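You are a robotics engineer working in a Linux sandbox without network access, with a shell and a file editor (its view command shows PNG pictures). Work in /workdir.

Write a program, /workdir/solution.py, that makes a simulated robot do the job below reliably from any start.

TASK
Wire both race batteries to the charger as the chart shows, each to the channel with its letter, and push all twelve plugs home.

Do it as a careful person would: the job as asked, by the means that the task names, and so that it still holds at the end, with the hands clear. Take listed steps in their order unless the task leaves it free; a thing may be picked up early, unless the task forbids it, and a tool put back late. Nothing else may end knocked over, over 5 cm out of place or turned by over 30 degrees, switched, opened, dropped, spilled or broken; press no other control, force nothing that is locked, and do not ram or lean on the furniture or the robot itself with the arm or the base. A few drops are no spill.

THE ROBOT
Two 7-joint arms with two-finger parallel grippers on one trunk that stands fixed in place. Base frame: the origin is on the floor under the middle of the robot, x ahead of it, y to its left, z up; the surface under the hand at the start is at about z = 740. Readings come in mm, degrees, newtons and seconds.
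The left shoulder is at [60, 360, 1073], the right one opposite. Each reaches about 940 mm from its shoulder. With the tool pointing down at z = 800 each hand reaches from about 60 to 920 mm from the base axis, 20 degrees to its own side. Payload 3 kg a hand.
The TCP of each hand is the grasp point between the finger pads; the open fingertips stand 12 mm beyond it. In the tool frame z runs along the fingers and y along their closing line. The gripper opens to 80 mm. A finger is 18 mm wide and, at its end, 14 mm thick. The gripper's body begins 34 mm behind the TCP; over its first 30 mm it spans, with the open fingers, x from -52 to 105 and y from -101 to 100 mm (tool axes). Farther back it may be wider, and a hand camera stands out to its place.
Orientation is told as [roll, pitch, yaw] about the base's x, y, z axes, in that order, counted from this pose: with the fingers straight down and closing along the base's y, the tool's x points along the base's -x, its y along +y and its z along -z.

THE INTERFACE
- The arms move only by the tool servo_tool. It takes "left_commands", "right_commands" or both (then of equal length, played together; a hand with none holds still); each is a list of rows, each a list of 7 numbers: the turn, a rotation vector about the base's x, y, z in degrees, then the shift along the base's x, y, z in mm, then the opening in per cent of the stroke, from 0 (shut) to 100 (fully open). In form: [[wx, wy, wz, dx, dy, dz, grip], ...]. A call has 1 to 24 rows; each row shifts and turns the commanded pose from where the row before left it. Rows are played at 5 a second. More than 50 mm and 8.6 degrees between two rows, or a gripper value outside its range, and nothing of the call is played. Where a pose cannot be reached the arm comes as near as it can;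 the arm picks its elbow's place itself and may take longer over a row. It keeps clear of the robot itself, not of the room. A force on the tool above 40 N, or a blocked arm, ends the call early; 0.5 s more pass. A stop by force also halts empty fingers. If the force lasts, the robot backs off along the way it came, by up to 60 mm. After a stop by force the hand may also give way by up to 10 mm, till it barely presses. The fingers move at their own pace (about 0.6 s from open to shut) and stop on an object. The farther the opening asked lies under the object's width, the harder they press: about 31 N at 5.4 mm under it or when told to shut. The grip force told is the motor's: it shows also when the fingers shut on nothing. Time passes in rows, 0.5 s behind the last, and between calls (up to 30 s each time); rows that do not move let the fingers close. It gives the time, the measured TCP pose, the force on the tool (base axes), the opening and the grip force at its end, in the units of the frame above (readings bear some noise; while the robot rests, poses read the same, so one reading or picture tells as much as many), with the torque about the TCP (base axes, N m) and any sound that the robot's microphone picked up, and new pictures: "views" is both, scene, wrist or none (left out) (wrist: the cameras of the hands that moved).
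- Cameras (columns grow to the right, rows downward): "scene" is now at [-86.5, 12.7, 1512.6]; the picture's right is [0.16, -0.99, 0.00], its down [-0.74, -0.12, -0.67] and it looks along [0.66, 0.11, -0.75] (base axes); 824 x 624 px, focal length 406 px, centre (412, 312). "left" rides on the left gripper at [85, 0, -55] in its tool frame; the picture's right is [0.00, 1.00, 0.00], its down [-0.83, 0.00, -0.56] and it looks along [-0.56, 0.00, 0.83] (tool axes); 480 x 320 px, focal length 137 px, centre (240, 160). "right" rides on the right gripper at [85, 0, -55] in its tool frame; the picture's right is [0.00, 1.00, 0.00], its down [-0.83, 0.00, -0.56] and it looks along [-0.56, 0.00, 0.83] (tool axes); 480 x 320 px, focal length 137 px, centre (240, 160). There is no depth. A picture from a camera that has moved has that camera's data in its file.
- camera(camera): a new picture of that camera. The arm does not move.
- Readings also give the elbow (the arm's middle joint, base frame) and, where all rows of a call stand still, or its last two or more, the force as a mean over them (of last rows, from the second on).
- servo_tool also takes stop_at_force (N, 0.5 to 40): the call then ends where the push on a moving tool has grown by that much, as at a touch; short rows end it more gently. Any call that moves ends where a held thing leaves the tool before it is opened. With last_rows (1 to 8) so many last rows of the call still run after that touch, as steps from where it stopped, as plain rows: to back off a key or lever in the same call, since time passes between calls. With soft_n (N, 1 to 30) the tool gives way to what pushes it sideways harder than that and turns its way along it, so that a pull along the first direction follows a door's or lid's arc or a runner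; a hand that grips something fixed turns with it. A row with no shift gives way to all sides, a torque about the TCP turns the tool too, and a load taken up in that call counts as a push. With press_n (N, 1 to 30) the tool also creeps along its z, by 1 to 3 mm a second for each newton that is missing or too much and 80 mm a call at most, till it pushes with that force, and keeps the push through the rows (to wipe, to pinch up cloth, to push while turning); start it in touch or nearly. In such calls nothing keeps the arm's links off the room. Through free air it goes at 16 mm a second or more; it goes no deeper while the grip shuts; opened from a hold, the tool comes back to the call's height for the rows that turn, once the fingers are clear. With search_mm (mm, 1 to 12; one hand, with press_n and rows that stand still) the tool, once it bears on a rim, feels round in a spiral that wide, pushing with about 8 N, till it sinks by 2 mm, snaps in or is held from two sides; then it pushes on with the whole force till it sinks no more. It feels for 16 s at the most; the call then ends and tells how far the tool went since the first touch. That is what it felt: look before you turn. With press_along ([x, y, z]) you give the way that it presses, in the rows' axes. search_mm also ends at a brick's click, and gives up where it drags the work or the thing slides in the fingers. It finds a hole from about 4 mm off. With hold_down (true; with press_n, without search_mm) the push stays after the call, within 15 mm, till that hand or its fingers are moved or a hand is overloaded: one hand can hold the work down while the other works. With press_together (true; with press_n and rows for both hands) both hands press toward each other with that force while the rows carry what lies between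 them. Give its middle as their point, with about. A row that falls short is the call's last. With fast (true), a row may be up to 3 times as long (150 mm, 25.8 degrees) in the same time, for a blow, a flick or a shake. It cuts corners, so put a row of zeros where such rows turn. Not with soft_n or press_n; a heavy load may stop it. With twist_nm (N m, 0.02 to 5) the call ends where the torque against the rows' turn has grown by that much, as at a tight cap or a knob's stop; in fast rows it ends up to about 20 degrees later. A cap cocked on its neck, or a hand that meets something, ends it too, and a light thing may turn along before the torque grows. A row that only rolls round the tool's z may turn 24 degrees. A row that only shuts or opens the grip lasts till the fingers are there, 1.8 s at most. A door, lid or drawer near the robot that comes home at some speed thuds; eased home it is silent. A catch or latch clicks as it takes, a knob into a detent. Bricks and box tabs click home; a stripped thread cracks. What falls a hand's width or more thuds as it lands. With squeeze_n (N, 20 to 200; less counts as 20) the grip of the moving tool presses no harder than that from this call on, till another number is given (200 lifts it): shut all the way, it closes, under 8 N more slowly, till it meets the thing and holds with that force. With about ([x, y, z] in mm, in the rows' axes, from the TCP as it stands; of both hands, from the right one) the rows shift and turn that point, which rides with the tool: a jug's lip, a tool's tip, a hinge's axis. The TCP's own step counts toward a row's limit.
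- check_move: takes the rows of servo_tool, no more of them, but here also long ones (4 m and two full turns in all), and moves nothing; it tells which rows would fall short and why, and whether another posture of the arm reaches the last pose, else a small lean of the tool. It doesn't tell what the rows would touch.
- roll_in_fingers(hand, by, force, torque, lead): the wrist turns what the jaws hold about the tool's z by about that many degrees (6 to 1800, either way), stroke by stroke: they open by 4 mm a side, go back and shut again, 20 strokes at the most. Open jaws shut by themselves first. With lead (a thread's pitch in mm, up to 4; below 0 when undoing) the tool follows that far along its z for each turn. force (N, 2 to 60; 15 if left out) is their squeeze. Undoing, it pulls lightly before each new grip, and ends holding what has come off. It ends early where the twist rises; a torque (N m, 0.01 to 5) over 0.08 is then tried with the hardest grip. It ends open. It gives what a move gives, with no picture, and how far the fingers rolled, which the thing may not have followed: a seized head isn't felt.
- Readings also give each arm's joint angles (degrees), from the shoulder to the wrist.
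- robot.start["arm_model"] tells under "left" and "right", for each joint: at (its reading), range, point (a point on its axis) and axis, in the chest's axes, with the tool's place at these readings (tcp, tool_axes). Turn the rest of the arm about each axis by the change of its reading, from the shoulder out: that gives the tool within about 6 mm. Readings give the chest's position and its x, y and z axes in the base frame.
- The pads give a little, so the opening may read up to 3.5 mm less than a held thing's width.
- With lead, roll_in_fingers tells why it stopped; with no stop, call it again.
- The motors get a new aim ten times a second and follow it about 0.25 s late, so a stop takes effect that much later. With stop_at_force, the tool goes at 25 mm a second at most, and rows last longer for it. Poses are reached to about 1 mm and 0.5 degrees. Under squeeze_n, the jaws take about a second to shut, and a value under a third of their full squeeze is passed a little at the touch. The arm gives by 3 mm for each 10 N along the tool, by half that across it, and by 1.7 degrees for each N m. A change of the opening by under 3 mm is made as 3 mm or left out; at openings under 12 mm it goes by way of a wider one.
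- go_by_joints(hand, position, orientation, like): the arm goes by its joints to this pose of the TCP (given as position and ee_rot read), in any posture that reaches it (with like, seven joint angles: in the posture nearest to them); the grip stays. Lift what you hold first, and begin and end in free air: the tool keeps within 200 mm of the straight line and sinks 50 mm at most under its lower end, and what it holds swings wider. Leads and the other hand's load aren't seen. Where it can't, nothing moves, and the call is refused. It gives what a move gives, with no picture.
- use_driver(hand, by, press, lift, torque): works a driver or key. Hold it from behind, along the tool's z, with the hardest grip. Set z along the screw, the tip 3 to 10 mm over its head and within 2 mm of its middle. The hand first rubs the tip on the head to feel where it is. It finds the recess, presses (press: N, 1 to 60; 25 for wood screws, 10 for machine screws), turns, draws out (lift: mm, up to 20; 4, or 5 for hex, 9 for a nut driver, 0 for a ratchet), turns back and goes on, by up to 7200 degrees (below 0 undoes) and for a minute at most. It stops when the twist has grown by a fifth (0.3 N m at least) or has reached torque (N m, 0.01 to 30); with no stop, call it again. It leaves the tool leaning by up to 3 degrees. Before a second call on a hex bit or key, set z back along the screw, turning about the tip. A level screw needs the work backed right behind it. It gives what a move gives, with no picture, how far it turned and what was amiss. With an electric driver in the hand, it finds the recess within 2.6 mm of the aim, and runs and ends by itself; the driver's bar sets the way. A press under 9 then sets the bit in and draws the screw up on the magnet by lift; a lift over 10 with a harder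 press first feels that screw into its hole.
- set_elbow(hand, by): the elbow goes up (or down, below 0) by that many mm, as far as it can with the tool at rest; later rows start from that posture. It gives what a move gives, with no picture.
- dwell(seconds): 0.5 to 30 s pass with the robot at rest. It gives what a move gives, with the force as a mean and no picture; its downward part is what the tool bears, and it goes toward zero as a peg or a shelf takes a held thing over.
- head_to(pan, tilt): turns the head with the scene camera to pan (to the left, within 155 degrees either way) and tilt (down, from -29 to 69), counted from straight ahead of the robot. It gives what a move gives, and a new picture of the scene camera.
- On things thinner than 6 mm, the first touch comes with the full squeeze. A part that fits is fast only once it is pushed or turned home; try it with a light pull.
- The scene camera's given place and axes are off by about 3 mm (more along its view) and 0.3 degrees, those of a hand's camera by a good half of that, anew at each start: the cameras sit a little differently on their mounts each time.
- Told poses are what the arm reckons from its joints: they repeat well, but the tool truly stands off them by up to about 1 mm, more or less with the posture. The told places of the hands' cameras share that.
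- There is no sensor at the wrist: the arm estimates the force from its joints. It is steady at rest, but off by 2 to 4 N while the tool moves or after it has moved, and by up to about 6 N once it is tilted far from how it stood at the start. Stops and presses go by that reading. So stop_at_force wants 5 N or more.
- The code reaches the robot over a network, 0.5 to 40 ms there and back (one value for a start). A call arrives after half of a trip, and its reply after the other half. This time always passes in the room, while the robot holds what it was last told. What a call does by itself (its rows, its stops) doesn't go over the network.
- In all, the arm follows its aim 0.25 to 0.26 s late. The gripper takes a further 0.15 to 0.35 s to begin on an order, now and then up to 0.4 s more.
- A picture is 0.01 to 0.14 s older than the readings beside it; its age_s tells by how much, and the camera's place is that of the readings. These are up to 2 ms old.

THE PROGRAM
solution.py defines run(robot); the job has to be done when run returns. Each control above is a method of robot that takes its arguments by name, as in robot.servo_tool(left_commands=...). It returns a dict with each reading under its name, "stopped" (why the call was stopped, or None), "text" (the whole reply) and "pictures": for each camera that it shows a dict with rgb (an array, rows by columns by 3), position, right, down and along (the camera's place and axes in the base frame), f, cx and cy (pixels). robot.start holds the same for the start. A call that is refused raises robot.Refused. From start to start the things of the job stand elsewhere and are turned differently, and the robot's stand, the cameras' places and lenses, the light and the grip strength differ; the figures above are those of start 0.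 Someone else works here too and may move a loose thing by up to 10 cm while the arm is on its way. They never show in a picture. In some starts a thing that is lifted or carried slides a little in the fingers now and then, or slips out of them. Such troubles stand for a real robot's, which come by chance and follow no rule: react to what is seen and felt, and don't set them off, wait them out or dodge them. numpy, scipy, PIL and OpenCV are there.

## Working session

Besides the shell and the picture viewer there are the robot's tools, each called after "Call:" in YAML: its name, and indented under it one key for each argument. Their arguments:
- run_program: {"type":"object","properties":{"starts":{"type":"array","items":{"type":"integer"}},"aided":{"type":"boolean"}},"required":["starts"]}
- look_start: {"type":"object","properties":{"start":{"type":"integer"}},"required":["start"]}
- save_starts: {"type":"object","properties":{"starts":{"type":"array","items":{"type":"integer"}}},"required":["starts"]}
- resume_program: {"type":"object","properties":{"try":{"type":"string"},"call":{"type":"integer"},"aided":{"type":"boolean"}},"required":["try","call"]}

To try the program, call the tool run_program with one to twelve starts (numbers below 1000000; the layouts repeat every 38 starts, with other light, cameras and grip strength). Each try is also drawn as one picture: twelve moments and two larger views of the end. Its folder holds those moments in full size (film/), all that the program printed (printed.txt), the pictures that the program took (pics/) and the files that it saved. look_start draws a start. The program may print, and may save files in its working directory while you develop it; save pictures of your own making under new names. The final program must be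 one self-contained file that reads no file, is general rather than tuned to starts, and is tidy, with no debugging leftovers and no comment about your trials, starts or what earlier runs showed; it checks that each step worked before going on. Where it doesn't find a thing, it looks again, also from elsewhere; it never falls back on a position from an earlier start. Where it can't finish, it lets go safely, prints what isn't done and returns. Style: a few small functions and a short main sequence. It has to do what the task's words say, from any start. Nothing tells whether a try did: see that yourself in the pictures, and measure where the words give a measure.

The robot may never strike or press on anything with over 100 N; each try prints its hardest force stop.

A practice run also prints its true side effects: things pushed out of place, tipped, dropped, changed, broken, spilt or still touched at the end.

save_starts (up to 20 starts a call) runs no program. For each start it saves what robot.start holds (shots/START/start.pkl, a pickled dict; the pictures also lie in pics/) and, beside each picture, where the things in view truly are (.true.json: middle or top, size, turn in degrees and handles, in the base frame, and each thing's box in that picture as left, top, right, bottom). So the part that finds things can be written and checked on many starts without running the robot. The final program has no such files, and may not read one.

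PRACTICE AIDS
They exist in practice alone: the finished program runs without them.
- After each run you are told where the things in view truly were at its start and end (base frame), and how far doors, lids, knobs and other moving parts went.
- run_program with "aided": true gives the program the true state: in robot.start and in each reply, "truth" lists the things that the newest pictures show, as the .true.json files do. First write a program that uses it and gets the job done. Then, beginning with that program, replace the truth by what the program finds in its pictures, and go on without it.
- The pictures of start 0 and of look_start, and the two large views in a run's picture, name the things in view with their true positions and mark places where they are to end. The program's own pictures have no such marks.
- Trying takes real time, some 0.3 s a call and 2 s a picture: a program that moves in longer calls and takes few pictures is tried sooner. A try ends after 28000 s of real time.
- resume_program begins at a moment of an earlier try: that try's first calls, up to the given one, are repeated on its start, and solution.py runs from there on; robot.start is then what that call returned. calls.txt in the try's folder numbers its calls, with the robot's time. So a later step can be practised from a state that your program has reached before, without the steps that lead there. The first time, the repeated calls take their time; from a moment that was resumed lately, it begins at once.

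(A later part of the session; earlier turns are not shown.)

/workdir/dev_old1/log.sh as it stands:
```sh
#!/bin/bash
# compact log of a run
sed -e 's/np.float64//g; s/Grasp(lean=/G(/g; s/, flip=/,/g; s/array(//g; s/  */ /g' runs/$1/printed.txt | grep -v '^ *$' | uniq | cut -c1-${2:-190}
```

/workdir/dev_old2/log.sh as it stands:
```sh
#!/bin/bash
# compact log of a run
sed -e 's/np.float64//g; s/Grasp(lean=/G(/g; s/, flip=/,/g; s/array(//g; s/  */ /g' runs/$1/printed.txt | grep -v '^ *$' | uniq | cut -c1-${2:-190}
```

```bash
cd /workdir; cat dev/p5_plan.py dev/p6_task.py; cat dev/dbg.py dev/build.py dev/opts.py dev/log.sh
```

```text
# ---------------------------------------------------------------- choosing grasps

CAGE_GAP, RELEASE_GAP = 17.0, 19.0
RAISED = 14.0  # a plug whose axis is higher above the mat than this lies on something


@dataclass(frozen=True)
class Grasp:
    """How the fingers take a plug.

    They lean toward its tip, and with flip the camera is at the tip's end. Where room is short,
    they are rolled about the plug's axis or skewed about the upright.
    """
    lean: float
    flip: bool
    roll: float = 0.0
    skew: float = 0.0

    @property
    def gap(self):
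        return 24.0 + abs(self.skew) / 4

    def pose(self, plug):
        plug = swivelled(plug, self.skew)
        sin, cos, tilt = np.sin(np.radians(self.lean)), np.cos(np.radians(self.lean)), np.tan(np.radians(self.roll))
        height = 12 * cos + 9 * abs(sin) + (self.gap / 2 + 14) * abs(tilt) + 1.2 - PLUG_HALF_HEIGHT
        at = plug.outward([-4.5 - 12 * max(sin, 0) - 9 * cos, -height * tilt, height])
        if self.flip:
            return np.r_[at, plug.yaw + 180, self.lean - plug.pitch, -self.roll]
        return np.r_[at, plug.yaw, plug.pitch - self.lean, self.roll]

    def pick(self, hand, plug):
        return hand.wound(self.pose(plug))


@dataclass
class Plan:
    """The grasp that seats a plug, its seat pose and, if it is needed, a first grasp that brings the plug to a better place."""
    grasp: Grasp
    seat: np.ndarray
    first: Grasp = None
    place: Frame = None


CHARGER_GRASPS = [Grasp(0, False), Grasp(15, False), Grasp(0, True)]
BATTERY_GRASPS = [Grasp(45, True), Grasp(50, True), Grasp(40, True)]
FIRST_GRASPS = [Grasp(*choice) for choice in itertools.product((0, 15, 30, -15), (True, False), (0, -8, 8), (0, -15, 15, -30, 30))]


def room(poses, gap, obstacles):
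    """How much room the hand has to spare in these poses; below zero it is too tight."""
    fingers = clearance(finger_points(gap), poses, obstacles)
    return min(clearance(HAND_BODY, poses, obstacles) - 3.0, 6.0) if fingers > 0.3 else -1.0


def seat_poses(hand, bench, key, grasp, facing, rolled=False):
    """The poses in which a grasp has a plug home in its socket; roomy ones with about this yaw come first."""
    socket, obstacles = bench.socket(*key), bench.obstacles()
    if key[0] == "charger":
        spins = [0]
    elif key[2] == "white":
        spins = [90, 270] if rolled else [0, 180]
    else:
        spins = range(0, 360, 15)
    poses = [hand.wound(grasp.pose(replace(socket, yaw=socket.yaw + spin))) for spin in spins]
    seats = [(room([pose, backed(pose, 12)], RELEASE_GAP, obstacles), pose) for pose in poses]
    seats.sort(key=lambda seat: abs(seat[1][3] - facing) / 10 - seat[0])
    return [pose for spare, pose in seats if spare >= 0]


def free_places(hand, bench, key, plug, clutter):
    """Places on the mat that a plug could be brought to, the nearest first."""
    board, solids = bench.board, bench.bodies() + clutter
    spots = np.array(list(itertools.product(range(-100, 131, 10), range(170, 301, 10), range(-120, 121, 15))), float)
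    spots[:, 1:] *= hand.sign
    if key[0] != "charger":
        tether = board.inward(bench.socket("charger", *key[1:]).at)
        spots = spots[np.linalg.norm(spots[:, :2] - tether[:2], axis=1) < CABLE_REACH]
    far = np.linalg.norm(spots[:, :2] - board.inward(plug.at)[:2], axis=1) + 0.5 * abs(wrap(spots[:, 2] + board.yaw - plug.yaw))
    line = np.linspace([-50, 0, 0], [20, 0, 0], 8)
    for x, y, yaw in spots[np.argsort(far)]:
        place = Frame(board.outward([x, y, PLUG_HALF_HEIGHT]), board.yaw + yaw)
        if min(box.distance(place.outward(line)).min() for box in solids) > 12:
            yield place


def plans(hand, bench, key, plug, clutter, facing):
    """Ways to bring a plug from where it lies into its socket, the simplest first."""
    obstacles = bench.obstacles() + clutter
    seats = {grasp: seat_poses(hand, bench, key, grasp, facing)[:2]
             for grasp in (CHARGER_GRASPS if key[0] == "charger" else BATTERY_GRASPS)}

    def spare(grasp, lying):
        pick = grasp.pick(hand, lying)
        return room([pick], grasp.gap, obstacles) if -203 < hand.sign * pick[3] < 100 else -1.0

    firsts = [(abs(first.roll) / 4 + first.skew ** 2 / 100 + abs(first.lean - 10) / 20 - free, first)
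              for first in FIRST_GRASPS if (free := spare(first, plug)) >= 0]
    for grasp in (grasp for grasp in seats if seats[grasp]):
        if plug.at[2] < bench.mat + RAISED and spare(grasp, plug) >= 1.5:
            yield from (Plan(grasp, seat) for seat in seats[grasp])
        firsts.sort(key=lambda pair: pair[0] + 10 * (pair[1].flip != grasp.flip))
        places = (place for place in free_places(hand, bench, key, plug, clutter) if spare(grasp, place) >= 3)
        for place in itertools.islice(places, 2 if firsts else 0):
            fitting = (first for _, first in firsts if spare(replace(first, skew=0), place) >= 0)
            for first in itertools.islice(fitting, 2):
                yield from (Plan(grasp, seat, first, place) for seat in seats[grasp])


def choose_plan(hand, bench, key, plug, clutter, facing):
    """The first plan whose poses the arm can reach."""
    for plan in itertools.islice(plans(hand, bench, key, plug, clutter, facing), 24):
        stops = [plan.first.pick(hand, plug), plan.grasp.pick(hand, plan.place)] if plan.first else [plan.grasp.pick(hand, plug)]
        stops.append(plan.seat)
        if hand.reaches(*[pose for leg in zip([hand.aim, *stops], stops) for pose in hand.route(*leg, bench.safe)]):
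            return plan
    raise Trouble("the plug lies where it cannot be gripped")


# ---------------------------------------------------------------- looking

SURVEY = [(-60, 10, 95, 0, 0), (-50, 40, 75, 60, 0), (-40, 55, 65, 0, -20), (-25, 75, 60, 0, 0), (-50, 95, 75, -70, 0)]
OUTLOOKS = [(0, 170, 125, -90, 20), (-50, 150, 125, 0, 20), (10, 270, 125, -90, 20), (40, 200, 125, 0, 10),
            (-20, 60, 125, -90, 25), (-130, 150, 125, -60, 25)]


def board_pose(hand, bench, x, y, z, yaw, pitch):
    """A pose given for the left hand in the board's frame, mirrored for the right."""
    return np.r_[bench.board.outward([x, hand.sign * y, z]), bench.board.yaw + hand.sign * yaw, pitch, 0]


def park(hand):
    hand.travel(np.array([520.0, 430.0 * hand.sign, TABLE_HEIGHT + 220, -30.0 * hand.sign, 0, 0]), TABLE_HEIGHT + 170)


def find_bench(robot, home):
    for pan, tilt in ((0, 45), (20, 45), (-20, 45), (0, 35), (0, 58)):
        view = View(robot.head_to(pan=pan, tilt=tilt)["pictures"]["scene"])
        batteries = spot_batteries(view, TABLE_HEIGHT + BOARD_THICKNESS)
        if batteries:
            bench = Bench(batteries, home)
            bench.parts["charger"] = Frame(bench.board.outward([33, 0, SOCKET_HEIGHT["charger"]]), bench.board.yaw)
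            return bench
    raise Trouble("the batteries are not to be seen")


def survey(hand, bench):
    """Measure the batteries and the charger with this hand's camera, and the camera's place on the hand."""
    hand.grip, views = 100.0, []
    groups = [[part] for part in bench.parts]
    for pose in SURVEY:
        hand.travel(board_pose(hand, bench, *pose), 0 if views else bench.safe)
        views.append(hand.look())
        if len(views) == 1:
            for part in bench.parts:
                search_part(bench, part, views[0], 32 if part == "charger" else 20)
    fit_parts(bench, groups, views, hand.mount, reach=8.0)
    seen = fit_parts(bench, groups, views, hand.mount, reach=4.0)
    note("survey", hand.clock, seen, hand.mount.round(2), {k: (v.at.round(1).tolist(), round(v.yaw, 1)) for k, v in bench.parts.items()})  #dbg
    if min(seen) < 2:
        raise Trouble("the sockets are not plainly seen")


def follow_board(hand, bench, key):
    """Look at the sockets again, as pushes may have shifted the board."""
    hand.grip = 100.0
    y = hand.sign * bench.board.inward(bench.socket(*key).at)[1]
    hand.travel(board_pose(hand, bench, -25, y, 125, 0, 0), bench.safe)
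    view, before, was = hand.look(), dict(bench.parts), bench.socket(*key).at
    for reach in (6.0, 16.0):
        (seen,) = fit_parts(bench, [list(before)], [view], reach=reach)
        if seen > 1:
            break
    note("follow", hand.clock, seen, (bench.socket(*key).at - was).round(1), round(bench.parts[key[0]].yaw - before[key[0]].yaw, 1))  #dbg
    if np.linalg.norm(bench.socket(*key).at - was) < 1.2:
        bench.parts = before
    show(view, {}, hand)  #dbg


def locate(hand, bench, key):
    """A loose plug of this socket's colour, the view that shows it, and boxes round the other loose plugs."""
    colour = key[2]
    hand.grip = 100.0
    for outlook in OUTLOOKS:
        hand.travel(board_pose(hand, bench, *outlook), bench.safe)
        view = hand.look()
        centre = bench.board.outward([-20, hand.sign * 160, 0])
        loose = {name: find_plugs(view, bench, name, centre, 240) for name in COLOURS}
        show(view, loose, hand)  #dbg
        count = sum((part, *key[1:]) not in bench.home for part in (key[1], "charger"))
        plugs = [plug for _, plug in sorted(loose[colour], key=lambda found: -found[0])][:count]
        if len(plugs) == 2 and hand.sign * plugs[0].inward(plugs[1].at)[1] < 0:
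            plugs.reverse()
        if plugs:
            return plugs[0], view, [plug_box(plug, name) for name in COLOURS for _, plug in loose[name] if plug is not plugs[0]]
    raise Trouble(f"no loose {colour} plug is to be seen")


# ---------------------------------------------------------------- gripping plugs

def check_held(hand, widest=12.8):
    if not 8.5 < hand.gap < widest:
        raise Trouble(f"the fingers do not hold the plug squarely (gap {hand.gap} mm)")


def straddle(hand, bench, colour, plug, view, grasp):
    """Look at a plug again from close by and set the open fingers astride it. Returns where it lies."""
    hand.grip = 55.0
    hand.travel(shifted(grasp.pick(hand, plug), 50 * UP), bench.safe)
    close = hand.look()
    plug, scores = fit_plug([view, close], bench, colour, plug)
    show(close, {colour: [(scores[1], plug)]}, hand)  #dbg
    if scores[1] < 0.4:
        raise Trouble("the plug is not where it was seen")
    if plug.at[2] < bench.mat + RAISED:
        plug = swivelled(plug, 0, -plug.pitch)
        plug.at[2] = bench.mat + PLUG_HALF_HEIGHT
    pick = grasp.pick(hand, plug)
    hand.grip = grasp.gap / 0.8
    hand.settle(shifted(pick, 14 * UP))
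    hand.feel(-14 * UP, 8.0, pace=3.0)
    if hand.at[2] > pick[2] + 5:
        raise Trouble("a finger has come down on something")
    return plug


def lay_down(hand, bench, pose):
    """Set what the fingers hold on the mat, with the tool in this pose."""
    near = np.linalg.norm(pose[:2] - hand.aim[:2]) < 70 and hand.aim[2] < bench.mat + 25
    hand.travel(shifted(pose, 10 * UP), bench.mat + (35 if near else 90), pace=20.0)
    hand.feel(-10 * UP, 6.0, pace=3.0)


def shift_plug(hand, bench, plan):
    """Bring the straddled plug to the plan's place and, keeping it between the fingers, lean over into the plan's grasp."""
    hand.jaws(0)
    note("   first grip", hand.clock, hand.gap)  #dbg
    check_held(hand, widest=24.0)
    lay_down(hand, bench, replace(plan.first, skew=0).pick(hand, plan.place))
    check_held(hand, widest=24.0)
    hand.jaws(max(CAGE_GAP, hand.gap + 5))
    if plan.first.flip != plan.grasp.flip:
        raise Trouble("the plug has to be taken anew")
    leans = np.linspace(plan.first.lean, plan.grasp.lean, 4)[1:]
    hand.move(*[shifted(replace(plan.grasp, lean=lean).pick(hand, plan.place), UP) for lean in leans])


def grip(hand, bench, colour, plug, grasp):
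    """Close on the plug between the fingers. Returns by how much the tool misses the grasp, in its own axes."""
    if grasp.flip:
        view = hand.look()
        seen, (score,) = fit_plug([view], bench, colour, plug)
        show(view, {colour: [(score, seen)]}, hand)  #dbg
        if score < 0.4:
            raise Trouble("the plug is not between the fingers")
        plug = replace(plug, at=plug.outward([plug.inward(seen.at)[0], 0, 0]))
        hand.feel(grasp.pose(plug)[:3] - hand.at, 8.0)
    hand.jaws(0)
    if hand.gap > 11.7:
        note("   regrip", hand.gap)  #dbg
        hand.jaws(hand.gap + 4)
        hand.jaws(0)
    check_held(hand)
    miss = (hand.at - grasp.pose(plug)[:3]) @ hand.axes * [1, 0, 1]
    note("   gripped", hand.clock, hand.gap, miss.round(1))  #dbg
    return miss


# ---------------------------------------------------------------- seating plugs

def stand_by(helper, bench, key):
    """Wait over the charger's top, as near to this socket as leaves room for the other hand."""
    charger = bench.parts["charger"]
    y = np.clip(CHANNEL_SOCKETS[key[1]][key[2]] + 128 * helper.sign, -100, 100)
    helper.grip = OPT.get("hg", 0.0)
    helper.travel(np.r_[charger.outward([40, y, CHARGER_BOX[1][2] + 24]), charger.yaw - 90 * helper.sign, -45, 0], bench.safe + 20)


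@contextmanager
def held_down(helper):
    """While this lasts, the waiting hand bears on the charger so that the pushes do not slide it away."""
    if helper is None:
        yield
        return
    if helper.feel(-16 * UP, 5.0, pace=1.5):
        raise Trouble("the charger's top was not felt")
    for _ in range(3):
        if helper.play(helper.steps([shifted(helper.aim, -7 * UP)], 1.0)):
            break
    note("   hold", helper.clock, helper.force)  #dbg
    try:
        yield
    finally:
        helper.play([shifted(helper.aim, 10 * UP), shifted(helper.aim, 25 * UP)])
        helper.resync()


def push_home(hand, axis, nose, seat):
    """Push the held plug along the axis till it clicks. If it does not, draw it out again."""
    def depth():
        return (hand.at - seat[:3]) @ axis + nose

    hand.clicked = False
    for search in (5.0, 8.0):
        rest = hand.force
        hand.feel((nose - depth()) * axis, 9.0, pace=1.2)
        note("   entered", hand.clock, "depth", round(depth(), 1), (hand.at - seat[:3]).round(1))  #dbg
        if not hand.clicked and (depth() < 2.8 or search > 5):
            hand.press(axis, 9.0, search_mm=search)
            note("   searched", hand.clock, "depth", round(depth(), 1), (hand.at - seat[:3]).round(1))  #dbg
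        for _ in range(14):
            if hand.clicked or (rest - hand.force) @ axis > 26 or not 1.5 < depth() < nose + 7:
                break
            hand.play([shifted(hand.aim, 1.5 * axis)])
        note("   pushed", hand.clock, hand.clicked, (hand.at - seat[:3]).round(1), (hand.force - rest).round(1), hand.gap)  #dbg
        if hand.clicked:
            hand.move(shifted(hand.aim, hand.at - hand.aim[:3]))
            return True
        spy(hand, None, seat)  #dbg
        hand.move(shifted(hand.aim, hand.at - hand.aim[:3] - (max(depth(), 0) + 6) * axis), pace=5.0)
        if hand.gap < 8.5:
            break
        hand.settle(shifted(seat, -(nose + 6) * axis))
    return False


def insert(hand, helper, bench, key, seat):
    """Carry the held plug to its socket and push it home. Returns whether it clicked."""
    axis, nose = bench.socket(*key).axes[:, 0], NOSE[key[2]]
    before = shifted(seat, -(nose + 6) * axis)
    over = shifted(before, 45 * UP - 6 * axis)
    hand.move(raised(hand.aim, bench.mat + 85), over, pace=25.0)
    check_held(hand)
    hand.move(shifted(before, -6 * axis), pace=15.0)
    hand.settle(before)
    check_held(hand)
    spy(hand, key, seat)  #dbg
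    with held_down(helper):
        return push_home(hand, axis, nose, seat)


def let_go(hand, bench):
    hand.jaws(RELEASE_GAP)
    hand.feel(-25 * hand.axes[:, 2], 9.0, pace=5.0)
    hand.rise(bench.safe)


def try_plug(hand, helper, bench, key, facing):
    """Find a plug, grip it and put it home; if it does not go home, lay it down again."""
    colour = key[2]
    plug, view, clutter = locate(hand, bench, key)
    plan = choose_plan(hand, bench, key, plug, clutter, facing)
    note("plan", key, plan.grasp, round(plan.seat[3]), plan.first, plan.place and (bench.board.inward(plan.place.outward([-9.5, 0, 0]))[:2].round(), round(plan.place.yaw)))  #dbg
    plug = straddle(hand, bench, colour, plug, view, plan.first or plan.grasp)
    if plan.first:
        shift_plug(hand, bench, plan)
    miss = grip(hand, bench, colour, plan.place or plug, plan.grasp)
    pick, seats = hand.aim, [plan.seat]
    if key[0] != "charger" and colour == "white" and hand.gap < 10.5:
        seats = seat_poses(hand, bench, key, plan.grasp, facing, rolled=True)[:1] + seats
    try:
        if not any(insert(hand, helper, bench, key, shifted(seat, tool_axes(seat) @ miss)) for seat in seats):
            raise Trouble("the plug did not click home")
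    except Trouble:
        if hand.gap > 1.5:
            lay_down(hand, bench, pick)
        raise
    bench.home.add(key)
    let_go(hand, bench)


def connect(hand, helper, bench, key):
    for facing in (OPT.get("facing", -90), -45, 0)[:OPT.get("tries", 3)]:
        try:
            if bench.home:
                follow_board(hand, bench, key)
            if helper:
                stand_by(helper, bench, key)
            try_plug(hand, helper, bench, key, facing * hand.sign)
        except Trouble as trouble:
            print(f"{key[2]} plug of {key[1]}: {trouble}")
            hand.jaws(26)
            hand.rise(bench.safe)
        if key in bench.home:
            return


ORDER = {"A": ("white", "black", "red"), "B": ("red", "white", "black")}


def run(robot):
    hands, home = {"A": Hand(robot, "left"), "B": Hand(robot, "right")}, set()
    for hand in hands.values():
        park(hand)
    rough = find_bench(robot, home)
    benches = {letter: Bench(rough.parts, home) for letter in "AB"}
    for letter in "BA":
        if letter not in OPT.get("sides", "AB"): continue  #dbg
        STATE["bench"] = benches[letter]  #dbg
        survey(hands[letter], benches[letter])
        park(hands[letter])
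    for letter, other in ("AB", "BA"):
        if letter not in OPT.get("sides", "AB"): continue  #dbg
        STATE["bench"] = benches[letter]  #dbg
        for colour in OPT.get(letter, ORDER[letter]):
            connect(hands[letter], hands[other], benches[letter], ("charger", letter, colour))
            park(hands[other])
            if ("charger", letter, colour) in home:
                connect(hands[letter], None, benches[letter], (letter, letter, colour))
        follow_board(hands[letter], benches[letter], (letter, letter, "white"))  #dbg
        park(hands[letter])
    print("home:", len(home), "missing:", [key for part in rough.parts for key in rough.sockets(part) if key not in home])


# ---------------------------------------------------------------- development aids
import pickle
from PIL import Image
np.set_printoptions(suppress=True, precision=1, linewidth=250)
DEBUG, OPT, COUNT, STATE = [], {}, [0], {}
def note(*a): print(*a, flush=True)
def show(view, loose, hand):
    s = 2; im = cv2.resize(view.rgb.astype('u1'), None, fx=s, fy=s, interpolation=cv2.INTER_CUBIC)
    truth = [t for t in STATE.get('truth') or [] if t['name'].endswith('plug')]
    out = []
    for colour, found in loose.items():
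        for score, p in found:
            for pts in plug_shapes(colour):
                h = cv2.convexHull((((view.pixel(p.outward(pts)) + .5) * s - .5) * 16).astype(np.int32)); cv2.polylines(im, [h], True, (0, 255, 255), 1, cv2.LINE_AA, 4)
            c = p.outward([-9.5 if colour != 'white' else -12.5, 0, 0]); rel = STATE['bench'].board.inward(c)
            txt = '%s %.2f (%.0f %.0f %.0f) h%.0f p%.0f' % (colour[0], score, *rel, wrap(p.yaw), p.pitch)
            T = [t for t in truth if colour in t['name']]
            if T:
                t = min(T, key=lambda t: np.linalg.norm(c - t['centre'])); e = c - t['centre']
                txt += ' e(%.0f %.0f %.0f)' % tuple(e)
            out.append(txt)
    COUNT[0] += 1; note('  see#%d' % COUNT[0], hand.clock, ' | '.join(out))
    Image.fromarray(im).save('see%03d.jpg' % COUNT[0], quality=85)
    v = View.__new__(View); v.__dict__.update(view.__dict__); v.rgb = view.rgb.astype('u1'); v.signs = None
    b = STATE['bench']
    pickle.dump(dict(view=v.__dict__, parts={k: (f.at, f.yaw) for k, f in b.parts.items()}, home=set(b.home), sign=hand.sign, truth=truth, all=STATE.get('truth')), open('see%03d.pkl' % COUNT[0], 'wb'))
    DEBUG.clear()
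class Spy:
    def __init__(s, robot): s.r = robot; s.start = robot.start; s.Refused = robot.Refused
    def __getattr__(s, name):
        def call(**k):
            r = getattr(s.r, name)(**k)
            if name == 'camera': STATE['truth'] = r.get('truth')
            return r
        return call
def spy(hand, key, seat):
    """picture from the hand and truth of the held plug against its socket"""
    key = STATE['key'] = key or STATE['key']
    view = View(hand.robot.camera(camera=hand.side)["pictures"][hand.side], hand); show(view, {}, hand)
    T = [t for t in STATE.get('truth') or [] if t['name'] == key[2] + ' plug']
    if T:
        want = STATE['bench'].socket(*key).outward([-9.5 if key[2] != 'white' else -12.5, 0, 0]) + hand.at - seat[:3]
        t = min(T, key=lambda t: np.linalg.norm(want - t['centre']))
        note('   held: truth-want', (t['centre'] - want).round(0), 'tilt', t.get('tilt'), 'yaw', t.get('yaw'))
_run = run
def run(robot):
    key = tuple(robot.start['left_position']) + tuple(robot.start['right_position'])
    for k, o in OPTIONS:
        if k is None or np.abs(np.subtract(k, key)).max() < 0.6: OPT.update(o)
    note('options', OPT)
    _run(Spy(robot))
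    print(' ' * 1500)
"""python3 dev/build.py [final] ; options per start from dev/opts.py"""
import sys,glob,pickle,re
src=''.join(open(f).read() for f in sorted(glob.glob('/workdir/dev/p[1-9]_*.py')))
if sys.argv[1:]==['final']:
    src=''.join(l for l in src.splitlines(True) if '#dbg' not in l)
else:
    ns={}; exec(open('/workdir/dev/opts.py').read(),ns); O=[]
    for k,o in ns['OPTS'].items():
        if k is None: O.append((None,o)); continue
        s=pickle.load(open(f'/workdir/shots/{k%38}/start.pkl','rb')); O.append((tuple(s['left_position'])+tuple(s['right_position']),o))
    src+=open('/workdir/dev/dbg.py').read()+'OPTIONS = %r\n'%O
compile(src,'solution.py','exec'); open('/workdir/solution.py','w').write(src); print(len(src.splitlines()),'lines')
OPTS={1:{'sides':'A','tries':2},2:{'sides':'B','tries':2},3:{'sides':'A','tries':2,'hg':35.0},4:{'sides':'B','tries':2,'hg':35.0},
5:{'sides':'A','tries':2,'A':('black','white','red')},6:{'sides':'B','tries':2,'facing':-30}}
#!/bin/bash
# compact log of a run
sed -e 's/np.float64//g; s/Grasp(lean=/G(/g; s/, flip=/,/g; s/, roll=/,/g; s/, skew=/,/g; s/,0.0,0.0)/)/g; s/array(//g; s/  */ /g; s/heard None //; s/row [0-9]* (\(left\|right\) hand): //; s/it sank and bears again.*; th[e]* /sank /' runs/$1/printed.txt | grep -v '^ *$' | grep -v '^ see#[0-9]* [0-9.]* *$' | uniq | cut -c1-${2:-170}
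```

View /workdir/start0/pics/000_scene.png

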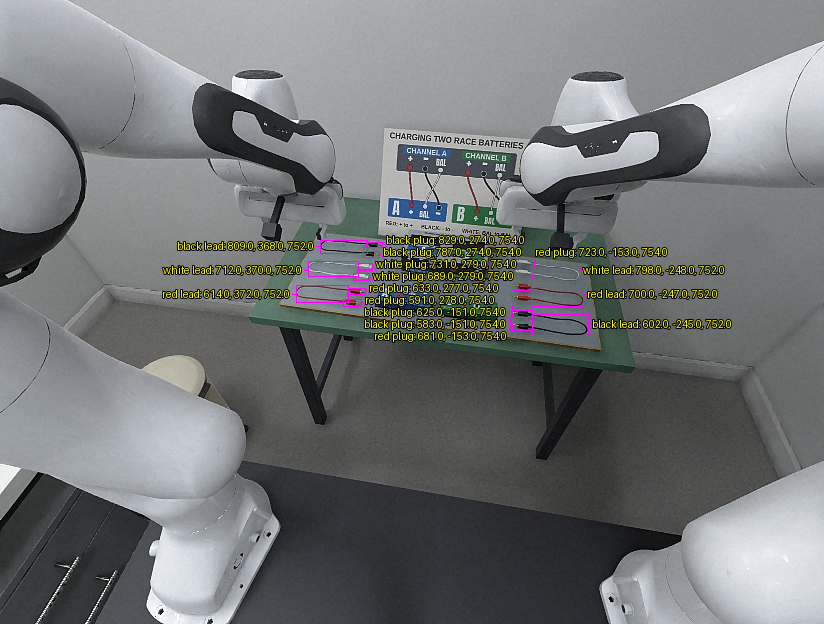

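```bash
cd /workdir; ls runs; ls runs/018_start1 | head -80; dev/log.sh 018_start2 | head -120; nproc; free -g
```

```text
002_start1
004_start0
005_start0
006_start0
007_start0
008_start0
009_start0
009_start38
010_start0
011_start1
011_start2
011_start4
011_start5
012_start1
013_start1
014_start1
015_start1
016_start1
016_start2
016_start4
016_start5
017_start1
017_start2
017_start3
017_start4
017_start5
017_start6
017_start7
017_start8
018_start1
018_start2
018_start3
018_start4
018_start5
018_start6
calls.txt
film
film.png
pics
printed.txt
see001.jpg
see001.pkl
see002.jpg
see002.pkl
see003.jpg
see003.pkl
see004.jpg
see004.pkl
see005.jpg
see005.pkl
see006.jpg
see006.pkl
see007.jpg
see007.pkl
see008.jpg
see008.pkl
see009.jpg
see009.pkl
see010.jpg
see010.pkl
see011.jpg
see011.pkl
see012.jpg
see012.pkl
see013.jpg
see013.pkl
see014.jpg
see014.pkl
see015.jpg
see015.pkl
see016.jpg
see016.pkl
see017.jpg
see017.pkl
see018.jpg
see018.pkl
see019.jpg
see019.pkl
see020.jpg
see020.pkl
see021.jpg
see021.pkl
see022.jpg
see022.pkl
see023.jpg
see023.pkl
see024.jpg
see024.pkl
see025.jpg
see025.pkl
see026.jpg
see026.pkl
see027.jpg
see027.pkl
see028.jpg
see028.pkl
see029.jpg
see029.pkl
see030.jpg
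see030.pkl
see031.jpg
see031.pkl
see032.jpg
see032.pkl
see033.jpg
see033.pkl
see034.jpg
see034.pkl
see035.jpg
see035.pkl
see036.jpg
see036.pkl
see037.jpg
see037.pkl
see038.jpg
options {'sides': 'B', 'tries': 2}
survey 22.4 [8, 14, 12] [ 0.1 -0.6 2.2 -0.2 0. 0.1] {'A': ([594.2, 12.9, 774.2], (-0.4)), 'B': ([593.4, -151.3, 774.2], (-0.2)), 'charger': ([710.6, -51.6, 781.2], (-0.3)
 see#1 33.4 r 1.07 (-14 -216 5) h90 p0 e(-1 -2 1) | r 0.94 (27 -216 5) h90 p0 e(-1 -2 1) | b 0.69 (-70 -215 5) h91 p0 e(-0 -0 1) | b 0.56 (-112 -215 5) h91 p0 e(-1 -0 1) 
plan ('charger', 'B', 'red') G(0,False) 0 None None
 see#2 39.4 r 0.87 (-14 -216 5) h90 p1 e(-1 -2 0)
 gripped 44.4 11.2 [-0.3 0. -0.1]
 held: truth-want [ 1. 0. -1.] tilt 90 yaw -90.0
 hold 54.9 [-3. -1.6 8.7]
 entered 58.6 depth 8.2 [-5.8 0.6 0.1]
 pushed 61.5 True [-1.6 0.5 -0.1] [-5.7 1. 1.7] 11.2
follow 74.9 9 [0. 1.2 0. ] 0.0
 see#5 79.4 r 0.79 (17 -193 5) h-11 p0 e(-2 -0 1) | b 0.71 (-116 -217 5) h97 p-0 e(-1 -1 1) | b 0.79 (-73 -217 5) h88 p-0 e(-1 -1 1) | w 1.00 (52 -233 6) h148 p0 e(24 -45
plan ('B', 'B', 'red') G(45,True) 90 G(15,True,8,0) ([ 20., -200.]), 0)
 see#6 86.9 r 0.99 (17 -192 5) h-10 p6 e(-2 -0 0)
 first grip 91.9 10.8
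 see#7 98.5 r 1.26 (17 -201 6) h-13 p0 e(-2 0 1)
 gripped 100.9 11.2 [ 0.1 -0. -1. ]
 held: truth-want [-0. -0. -2.] tilt 2 yaw 177.0
 entered 111.9 depth 6.5 [0.6 0.2 7.5]
 pushed 115.4 True [0.4 0.4 2.8] [1.9 0. 7.1] 11.2
follow 127.6 6 [0.2 0.9 0. ] -0.1
 see#10 136.0 b 0.75 (-116 -217 6) h97 p-0 e(-1 -1 1) | b 0.80 (-73 -217 5) h87 p-0 e(-1 -1 1) | w 0.97 (52 -233 6) h147 p0 e(24 -451 1)
plan ('charger', 'B', 'white') G(0,False) 0 None None
 see#11 142.9 w 0.87 (52 -233 6) h147 p0 e(24 -451 1)
 gripped 147.3 11.5 [ 0.5 -0. -0.6]
 held: truth-want [-19. 308. -27.] tilt 90 yaw 180.0
 hold 160.1 [-3.2 -2.3 9. ]
 entered 163.2 depth 3.0 [-5. 0.8 -0.4]
 pushed 170.3 True [ 8. 0.6 -0.8] [-8.1 2. 2.3] 11.2
follow 184.9 3 [ 5.9 -0.5 0. ] 0.5
 see#14 189.4 b 0.78 (-75 -216 5) h90 p0 e(-1 0 1) | b 0.74 (-117 -217 5) h92 p0 e(-1 -1 1)
 see#15 195.9 b 0.85 (-117 -217 5) h91 p-0 e(-1 -1 1) | b 0.60 (-75 -217 5) h89 p-1 e(-1 -1 1)
 see#17 208.0 b 0.97 (-74 -216 6) h89 p-0 e(-1 0 1) | b 1.05 (-116 -216 6) h92 p0 e(-1 -0 1)
 see#18 214.2 b 0.70 (-117 -217 5) h91 p-0 e(-2 -0 1) | b 0.75 (-75 -216 5) h89 p-0 e(-2 0 1)
 see#19 219.0 b 0.73 (-75 -217 5) h89 p-0 e(-2 -0 1) | b 0.74 (-117 -217 5) h92 p-0 e(-2 -0 1)
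white plug of B: no loose white plug is to be seen
follow 227.2 5 [-0.1 0.3 0. ] -0.1
 see#21 231.7 b 0.74 (-75 -217 5) h90 p-0 e(-1 -0 1) | b 0.75 (-117 -216 5) h92 p-0 e(-1 -0 1)
 see#22 237.7 b 0.70 (-75 -217 5) h89 p-0 e(-1 -0 1) | b 0.87 (-117 -216 5) h91 p-0 e(-1 -0 1)
 see#24 249.3 b 1.00 (-74 -216 6) h89 p-0 e(-1 0 1) | b 1.01 (-116 -216 6) h92 p0 e(-1 0 1)
 see#25 255.5 b 0.68 (-117 -217 5) h92 p-0 e(-2 -1 1) | b 0.73 (-75 -216 5) h89 p-1 e(-1 0 1)
 see#26 260.1 b 0.83 (-75 -217 5) h89 p-0 e(-2 -1 1) | b 0.84 (-117 -217 5) h91 p-0 e(-2 -1 1)
white plug of B: no loose white plug is to be seen
follow 268.1 6 [ 0. -0.1 0. ] -0.1
 see#28 276.3 b 0.76 (-117 -217 5) h93 p0 e(-2 -1 1) | b 0.74 (-75 -217 5) h89 p0 e(-1 -1 1)
plan ('charger', 'B', 'black') G(0,False) 0 None None
 see#29 281.9 b 0.83 (-117 -217 5) h92 p-1 e(-1 -1 0)
 gripped 286.9 11.2 [ 0.1 -0. -0.4]
 held: truth-want [ 1. -1. 0.] tilt 90 yaw -90.0
 hold 297.6 [-7.6 2.8 14.5]
 entered 301.9 depth 9.7 [-4.3 0.1 0.4]
 pushed 304.7 True [ 0.1 -0.1 0.3] [-6.9 -0.1 1.6] 11.2
follow 318.6 4 [0. 0.1 0. ] -0.0
 see#32 323.1 b 0.72 (-31 -183 5) h-9 p-0 e(-1 0 -0)
plan ('B', 'B', 'black') G(45,True) 90 G(15,True,0,0) ([ 0., -200.]), 0)
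 see#33 330.6 b 0.98 (-31 -184 6) h-10 p-3 e(-1 -0 0)
 first grip 335.8 11.5
 see#34 343.0 b 0.78 (-7 -199 6) h-1 p-0 e(-11 3 1)
black plug of B: the fingers do not hold the plug squarely (gap 4.0 mm)
follow 359.6 4 [-0.1 0.2 0. ] -0.1
 see#39 382.7 b 0.55 (11 -197 5) h-16 p0 e(1 0 1)
plan ('B', 'B', 'black') G(45,True) 45 G(15,True,8,0) ([ 10., -200.]), 0)
 see#40 392.5 b 0.49 (11 -197 5) h-16 p-1 e(0 0 1)
 first grip 397.1 10.8
 see#41 403.7 b 1.01 (7 -202 6) h-12 p0 e(-2 -0 -0)
 gripped 406.0 11.2 [-0.2 0. -0.2]
 held: truth-want [ 0. 0. -3.] tilt 3 yaw 134.0
 entered 418.2 depth 5.1 [ 0.3 -0.1 8.9]
 pushed 421.8 True [ 0.1 -0.6 4.4] [1.8 0.3 8.2] 11.2
follow 433.0 4 [-0.2 -0.2 0. ] -0.1
home: 5 missing: [('A', 'A', 'red'), ('A', 'A', 'black'), ('A', 'A', 'white'), ('B', 'B', 'white'), ('charger', 'A', 'red'), ('charger', 'A', 'black'), ('charger', 'A', '
2
               total        used        free      shared  buff/cache   available
Mem:               3           0           3           0           0           3
Swap:              0           0           0
```

```bash
cd /workdir; for r in 010_start0 011_start1 011_start2 011_start4 011_start5 012_start1 013_start1 014_start1 015_start1 016_start1 016_start2 016_start4 016_start5; do echo "== $r"; grep -E "^plan|^home|plug of" runs/$r/printed.txt | sed -e 's/np.float64//g; s/Grasp(lean=/G(/g; s/, flip=/,/g; s/, roll=/,/g; s/, skew=/,/g; s/array(//g' | cut -c1-110 | head -14; done
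```

```text
== 010_start0
== 011_start1
plan ('charger', 'A', 'white') (G(0,False), [701.4,  -7.1, 789.4,   0.7,   0. ])) None
white plug of A: the left hand was stopped on its way
plan ('charger', 'A', 'white') None None
white plug of A: the plug lies where it cannot be gripped
== 011_start2
plan ('charger', 'B', 'red') (G(0,False), [696.9, -79.7, 788.7,   0. ,   0. ])) None
red plug of B: the right hand was stopped on its way
plan ('charger', 'B', 'red') (G(0,False), [696.9, -79.7, 788.7,   0. ,   0. ])) None
red plug of B: the fingers hold no plug (gap 13.0 mm)
== 011_start4
plan ('charger', 'A', 'white') (G(0,False), [764.2,  59.6, 789.2,   1. ,   0. ])) None
== 011_start5
plan ('charger', 'B', 'red') (G(0,False), [759.6, -51.4, 789.4,   0.1,   0. ])) None
== 012_start1
== 013_start1
== 014_start1
== 015_start1
== 016_start1
plan ('charger', 'A', 'white') (G(0,False), [701.5,  -7.2, 788.5,   0.8,   0. ])) None
plan ('A', 'A', 'white') None None
white plug of A: the plug lies where it cannot be gripped
plan ('A', 'A', 'white') None None
white plug of A: the plug lies where it cannot be gripped
plan ('A', 'A', 'white') None None
white plug of A: the plug lies where it cannot be gripped
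plan ('A', 'A', 'white') None None
white plug of A: the plug lies where it cannot be gripped
plan ('charger', 'A', 'black') (G(0,False), [701.1,  24.8, 788.5,   0.8,   0. ])) None
plan ('A', 'A', 'black') None None
black plug of A: the plug lies where it cannot be gripped
plan ('A', 'A', 'black') None None
black plug of A: the plug lies where it cannot be gripped
== 016_start2
plan ('charger', 'B', 'red') (G(0,False), [697. , -79.7, 787.8,  -0.2,   0. ])) None
plan ('B', 'B', 'red') (G(40,True), [ 584.2, -124.6,  792.2,   29.7,  -50. ])) None
red plug of B: the plug did not click home
plan ('B', 'B', 'red') None None
red plug of B: the plug lies where it cannot be gripped
plan ('B', 'B', 'red') None None
red plug of B: the plug lies where it cannot be gripped
plan ('B', 'B', 'red') None None
red plug of B: the plug lies where it cannot be gripped
plan ('charger', 'B', 'white') (G(0,False), [ 696.7, -143.7,  787.8,   -0.2,    0. ])) None
plan ('B', 'B', 'white') None None
white plug of B: the plug lies where it cannot be gripped
plan ('B', 'B', 'white') None None
white plug of B: the plug lies where it cannot be gripped
== 016_start4
plan ('charger', 'A', 'white') (G(0,False), [764.2,  59.4, 788.7,   1. ,   0. ])) None
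plan ('A', 'A', 'white') None (G(20,False), [726.3, 253.8, 764.6, 101.1, -20. ]))
plan ('A', 'A', 'white') None (G(0,False), [725.6, 257.3, 762.2, 101.1,   0. ]))
plan ('A', 'A', 'white') None (G(0,False), [725.6, 257.3, 762.2, 101.1,   0. ]))
plan ('A', 'A', 'white') None (G(0,False), [725.6, 257.3, 762.2, 101.1,   0. ]))
plan ('charger', 'A', 'black') (G(0,False), [763.7,  91.4, 788.7,   1. ,   0. ])) None
plan ('A', 'A', 'black') None None
black plug of A: the plug lies where it cannot be gripped
plan ('A', 'A', 'black') None None
black plug of A: the plug lies where it cannot be gripped
plan ('A', 'A', 'black') None None
black plug of A: the plug lies where it cannot be gripped
plan ('A', 'A', 'black') None None
black plug of A: the plug lies where it cannot be gripped
== 016_start5
plan ('charger', 'B', 'red') (G(0,False), [759.6, -51.6, 789.6,   0.1,   0. ])) None
plan ('B', 'B', 'red') None None
red plug of B: the plug lies where it cannot be gripped
plan ('B', 'B', 'red') None None
red plug of B: the plug lies where it cannot be gripped
plan ('B', 'B', 'red') None None
red plug of B: the plug lies where it cannot be gripped
plan ('B', 'B', 'red') None None
red plug of B: the plug lies where it cannot be gripped
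plan ('charger', 'B', 'white') None None
white plug of B: the plug lies where it cannot be gripped
plan ('charger', 'B', 'white') None None
white plug of B: the plug lies where it cannot be gripped
plan ('charger', 'B', 'white') None None
```

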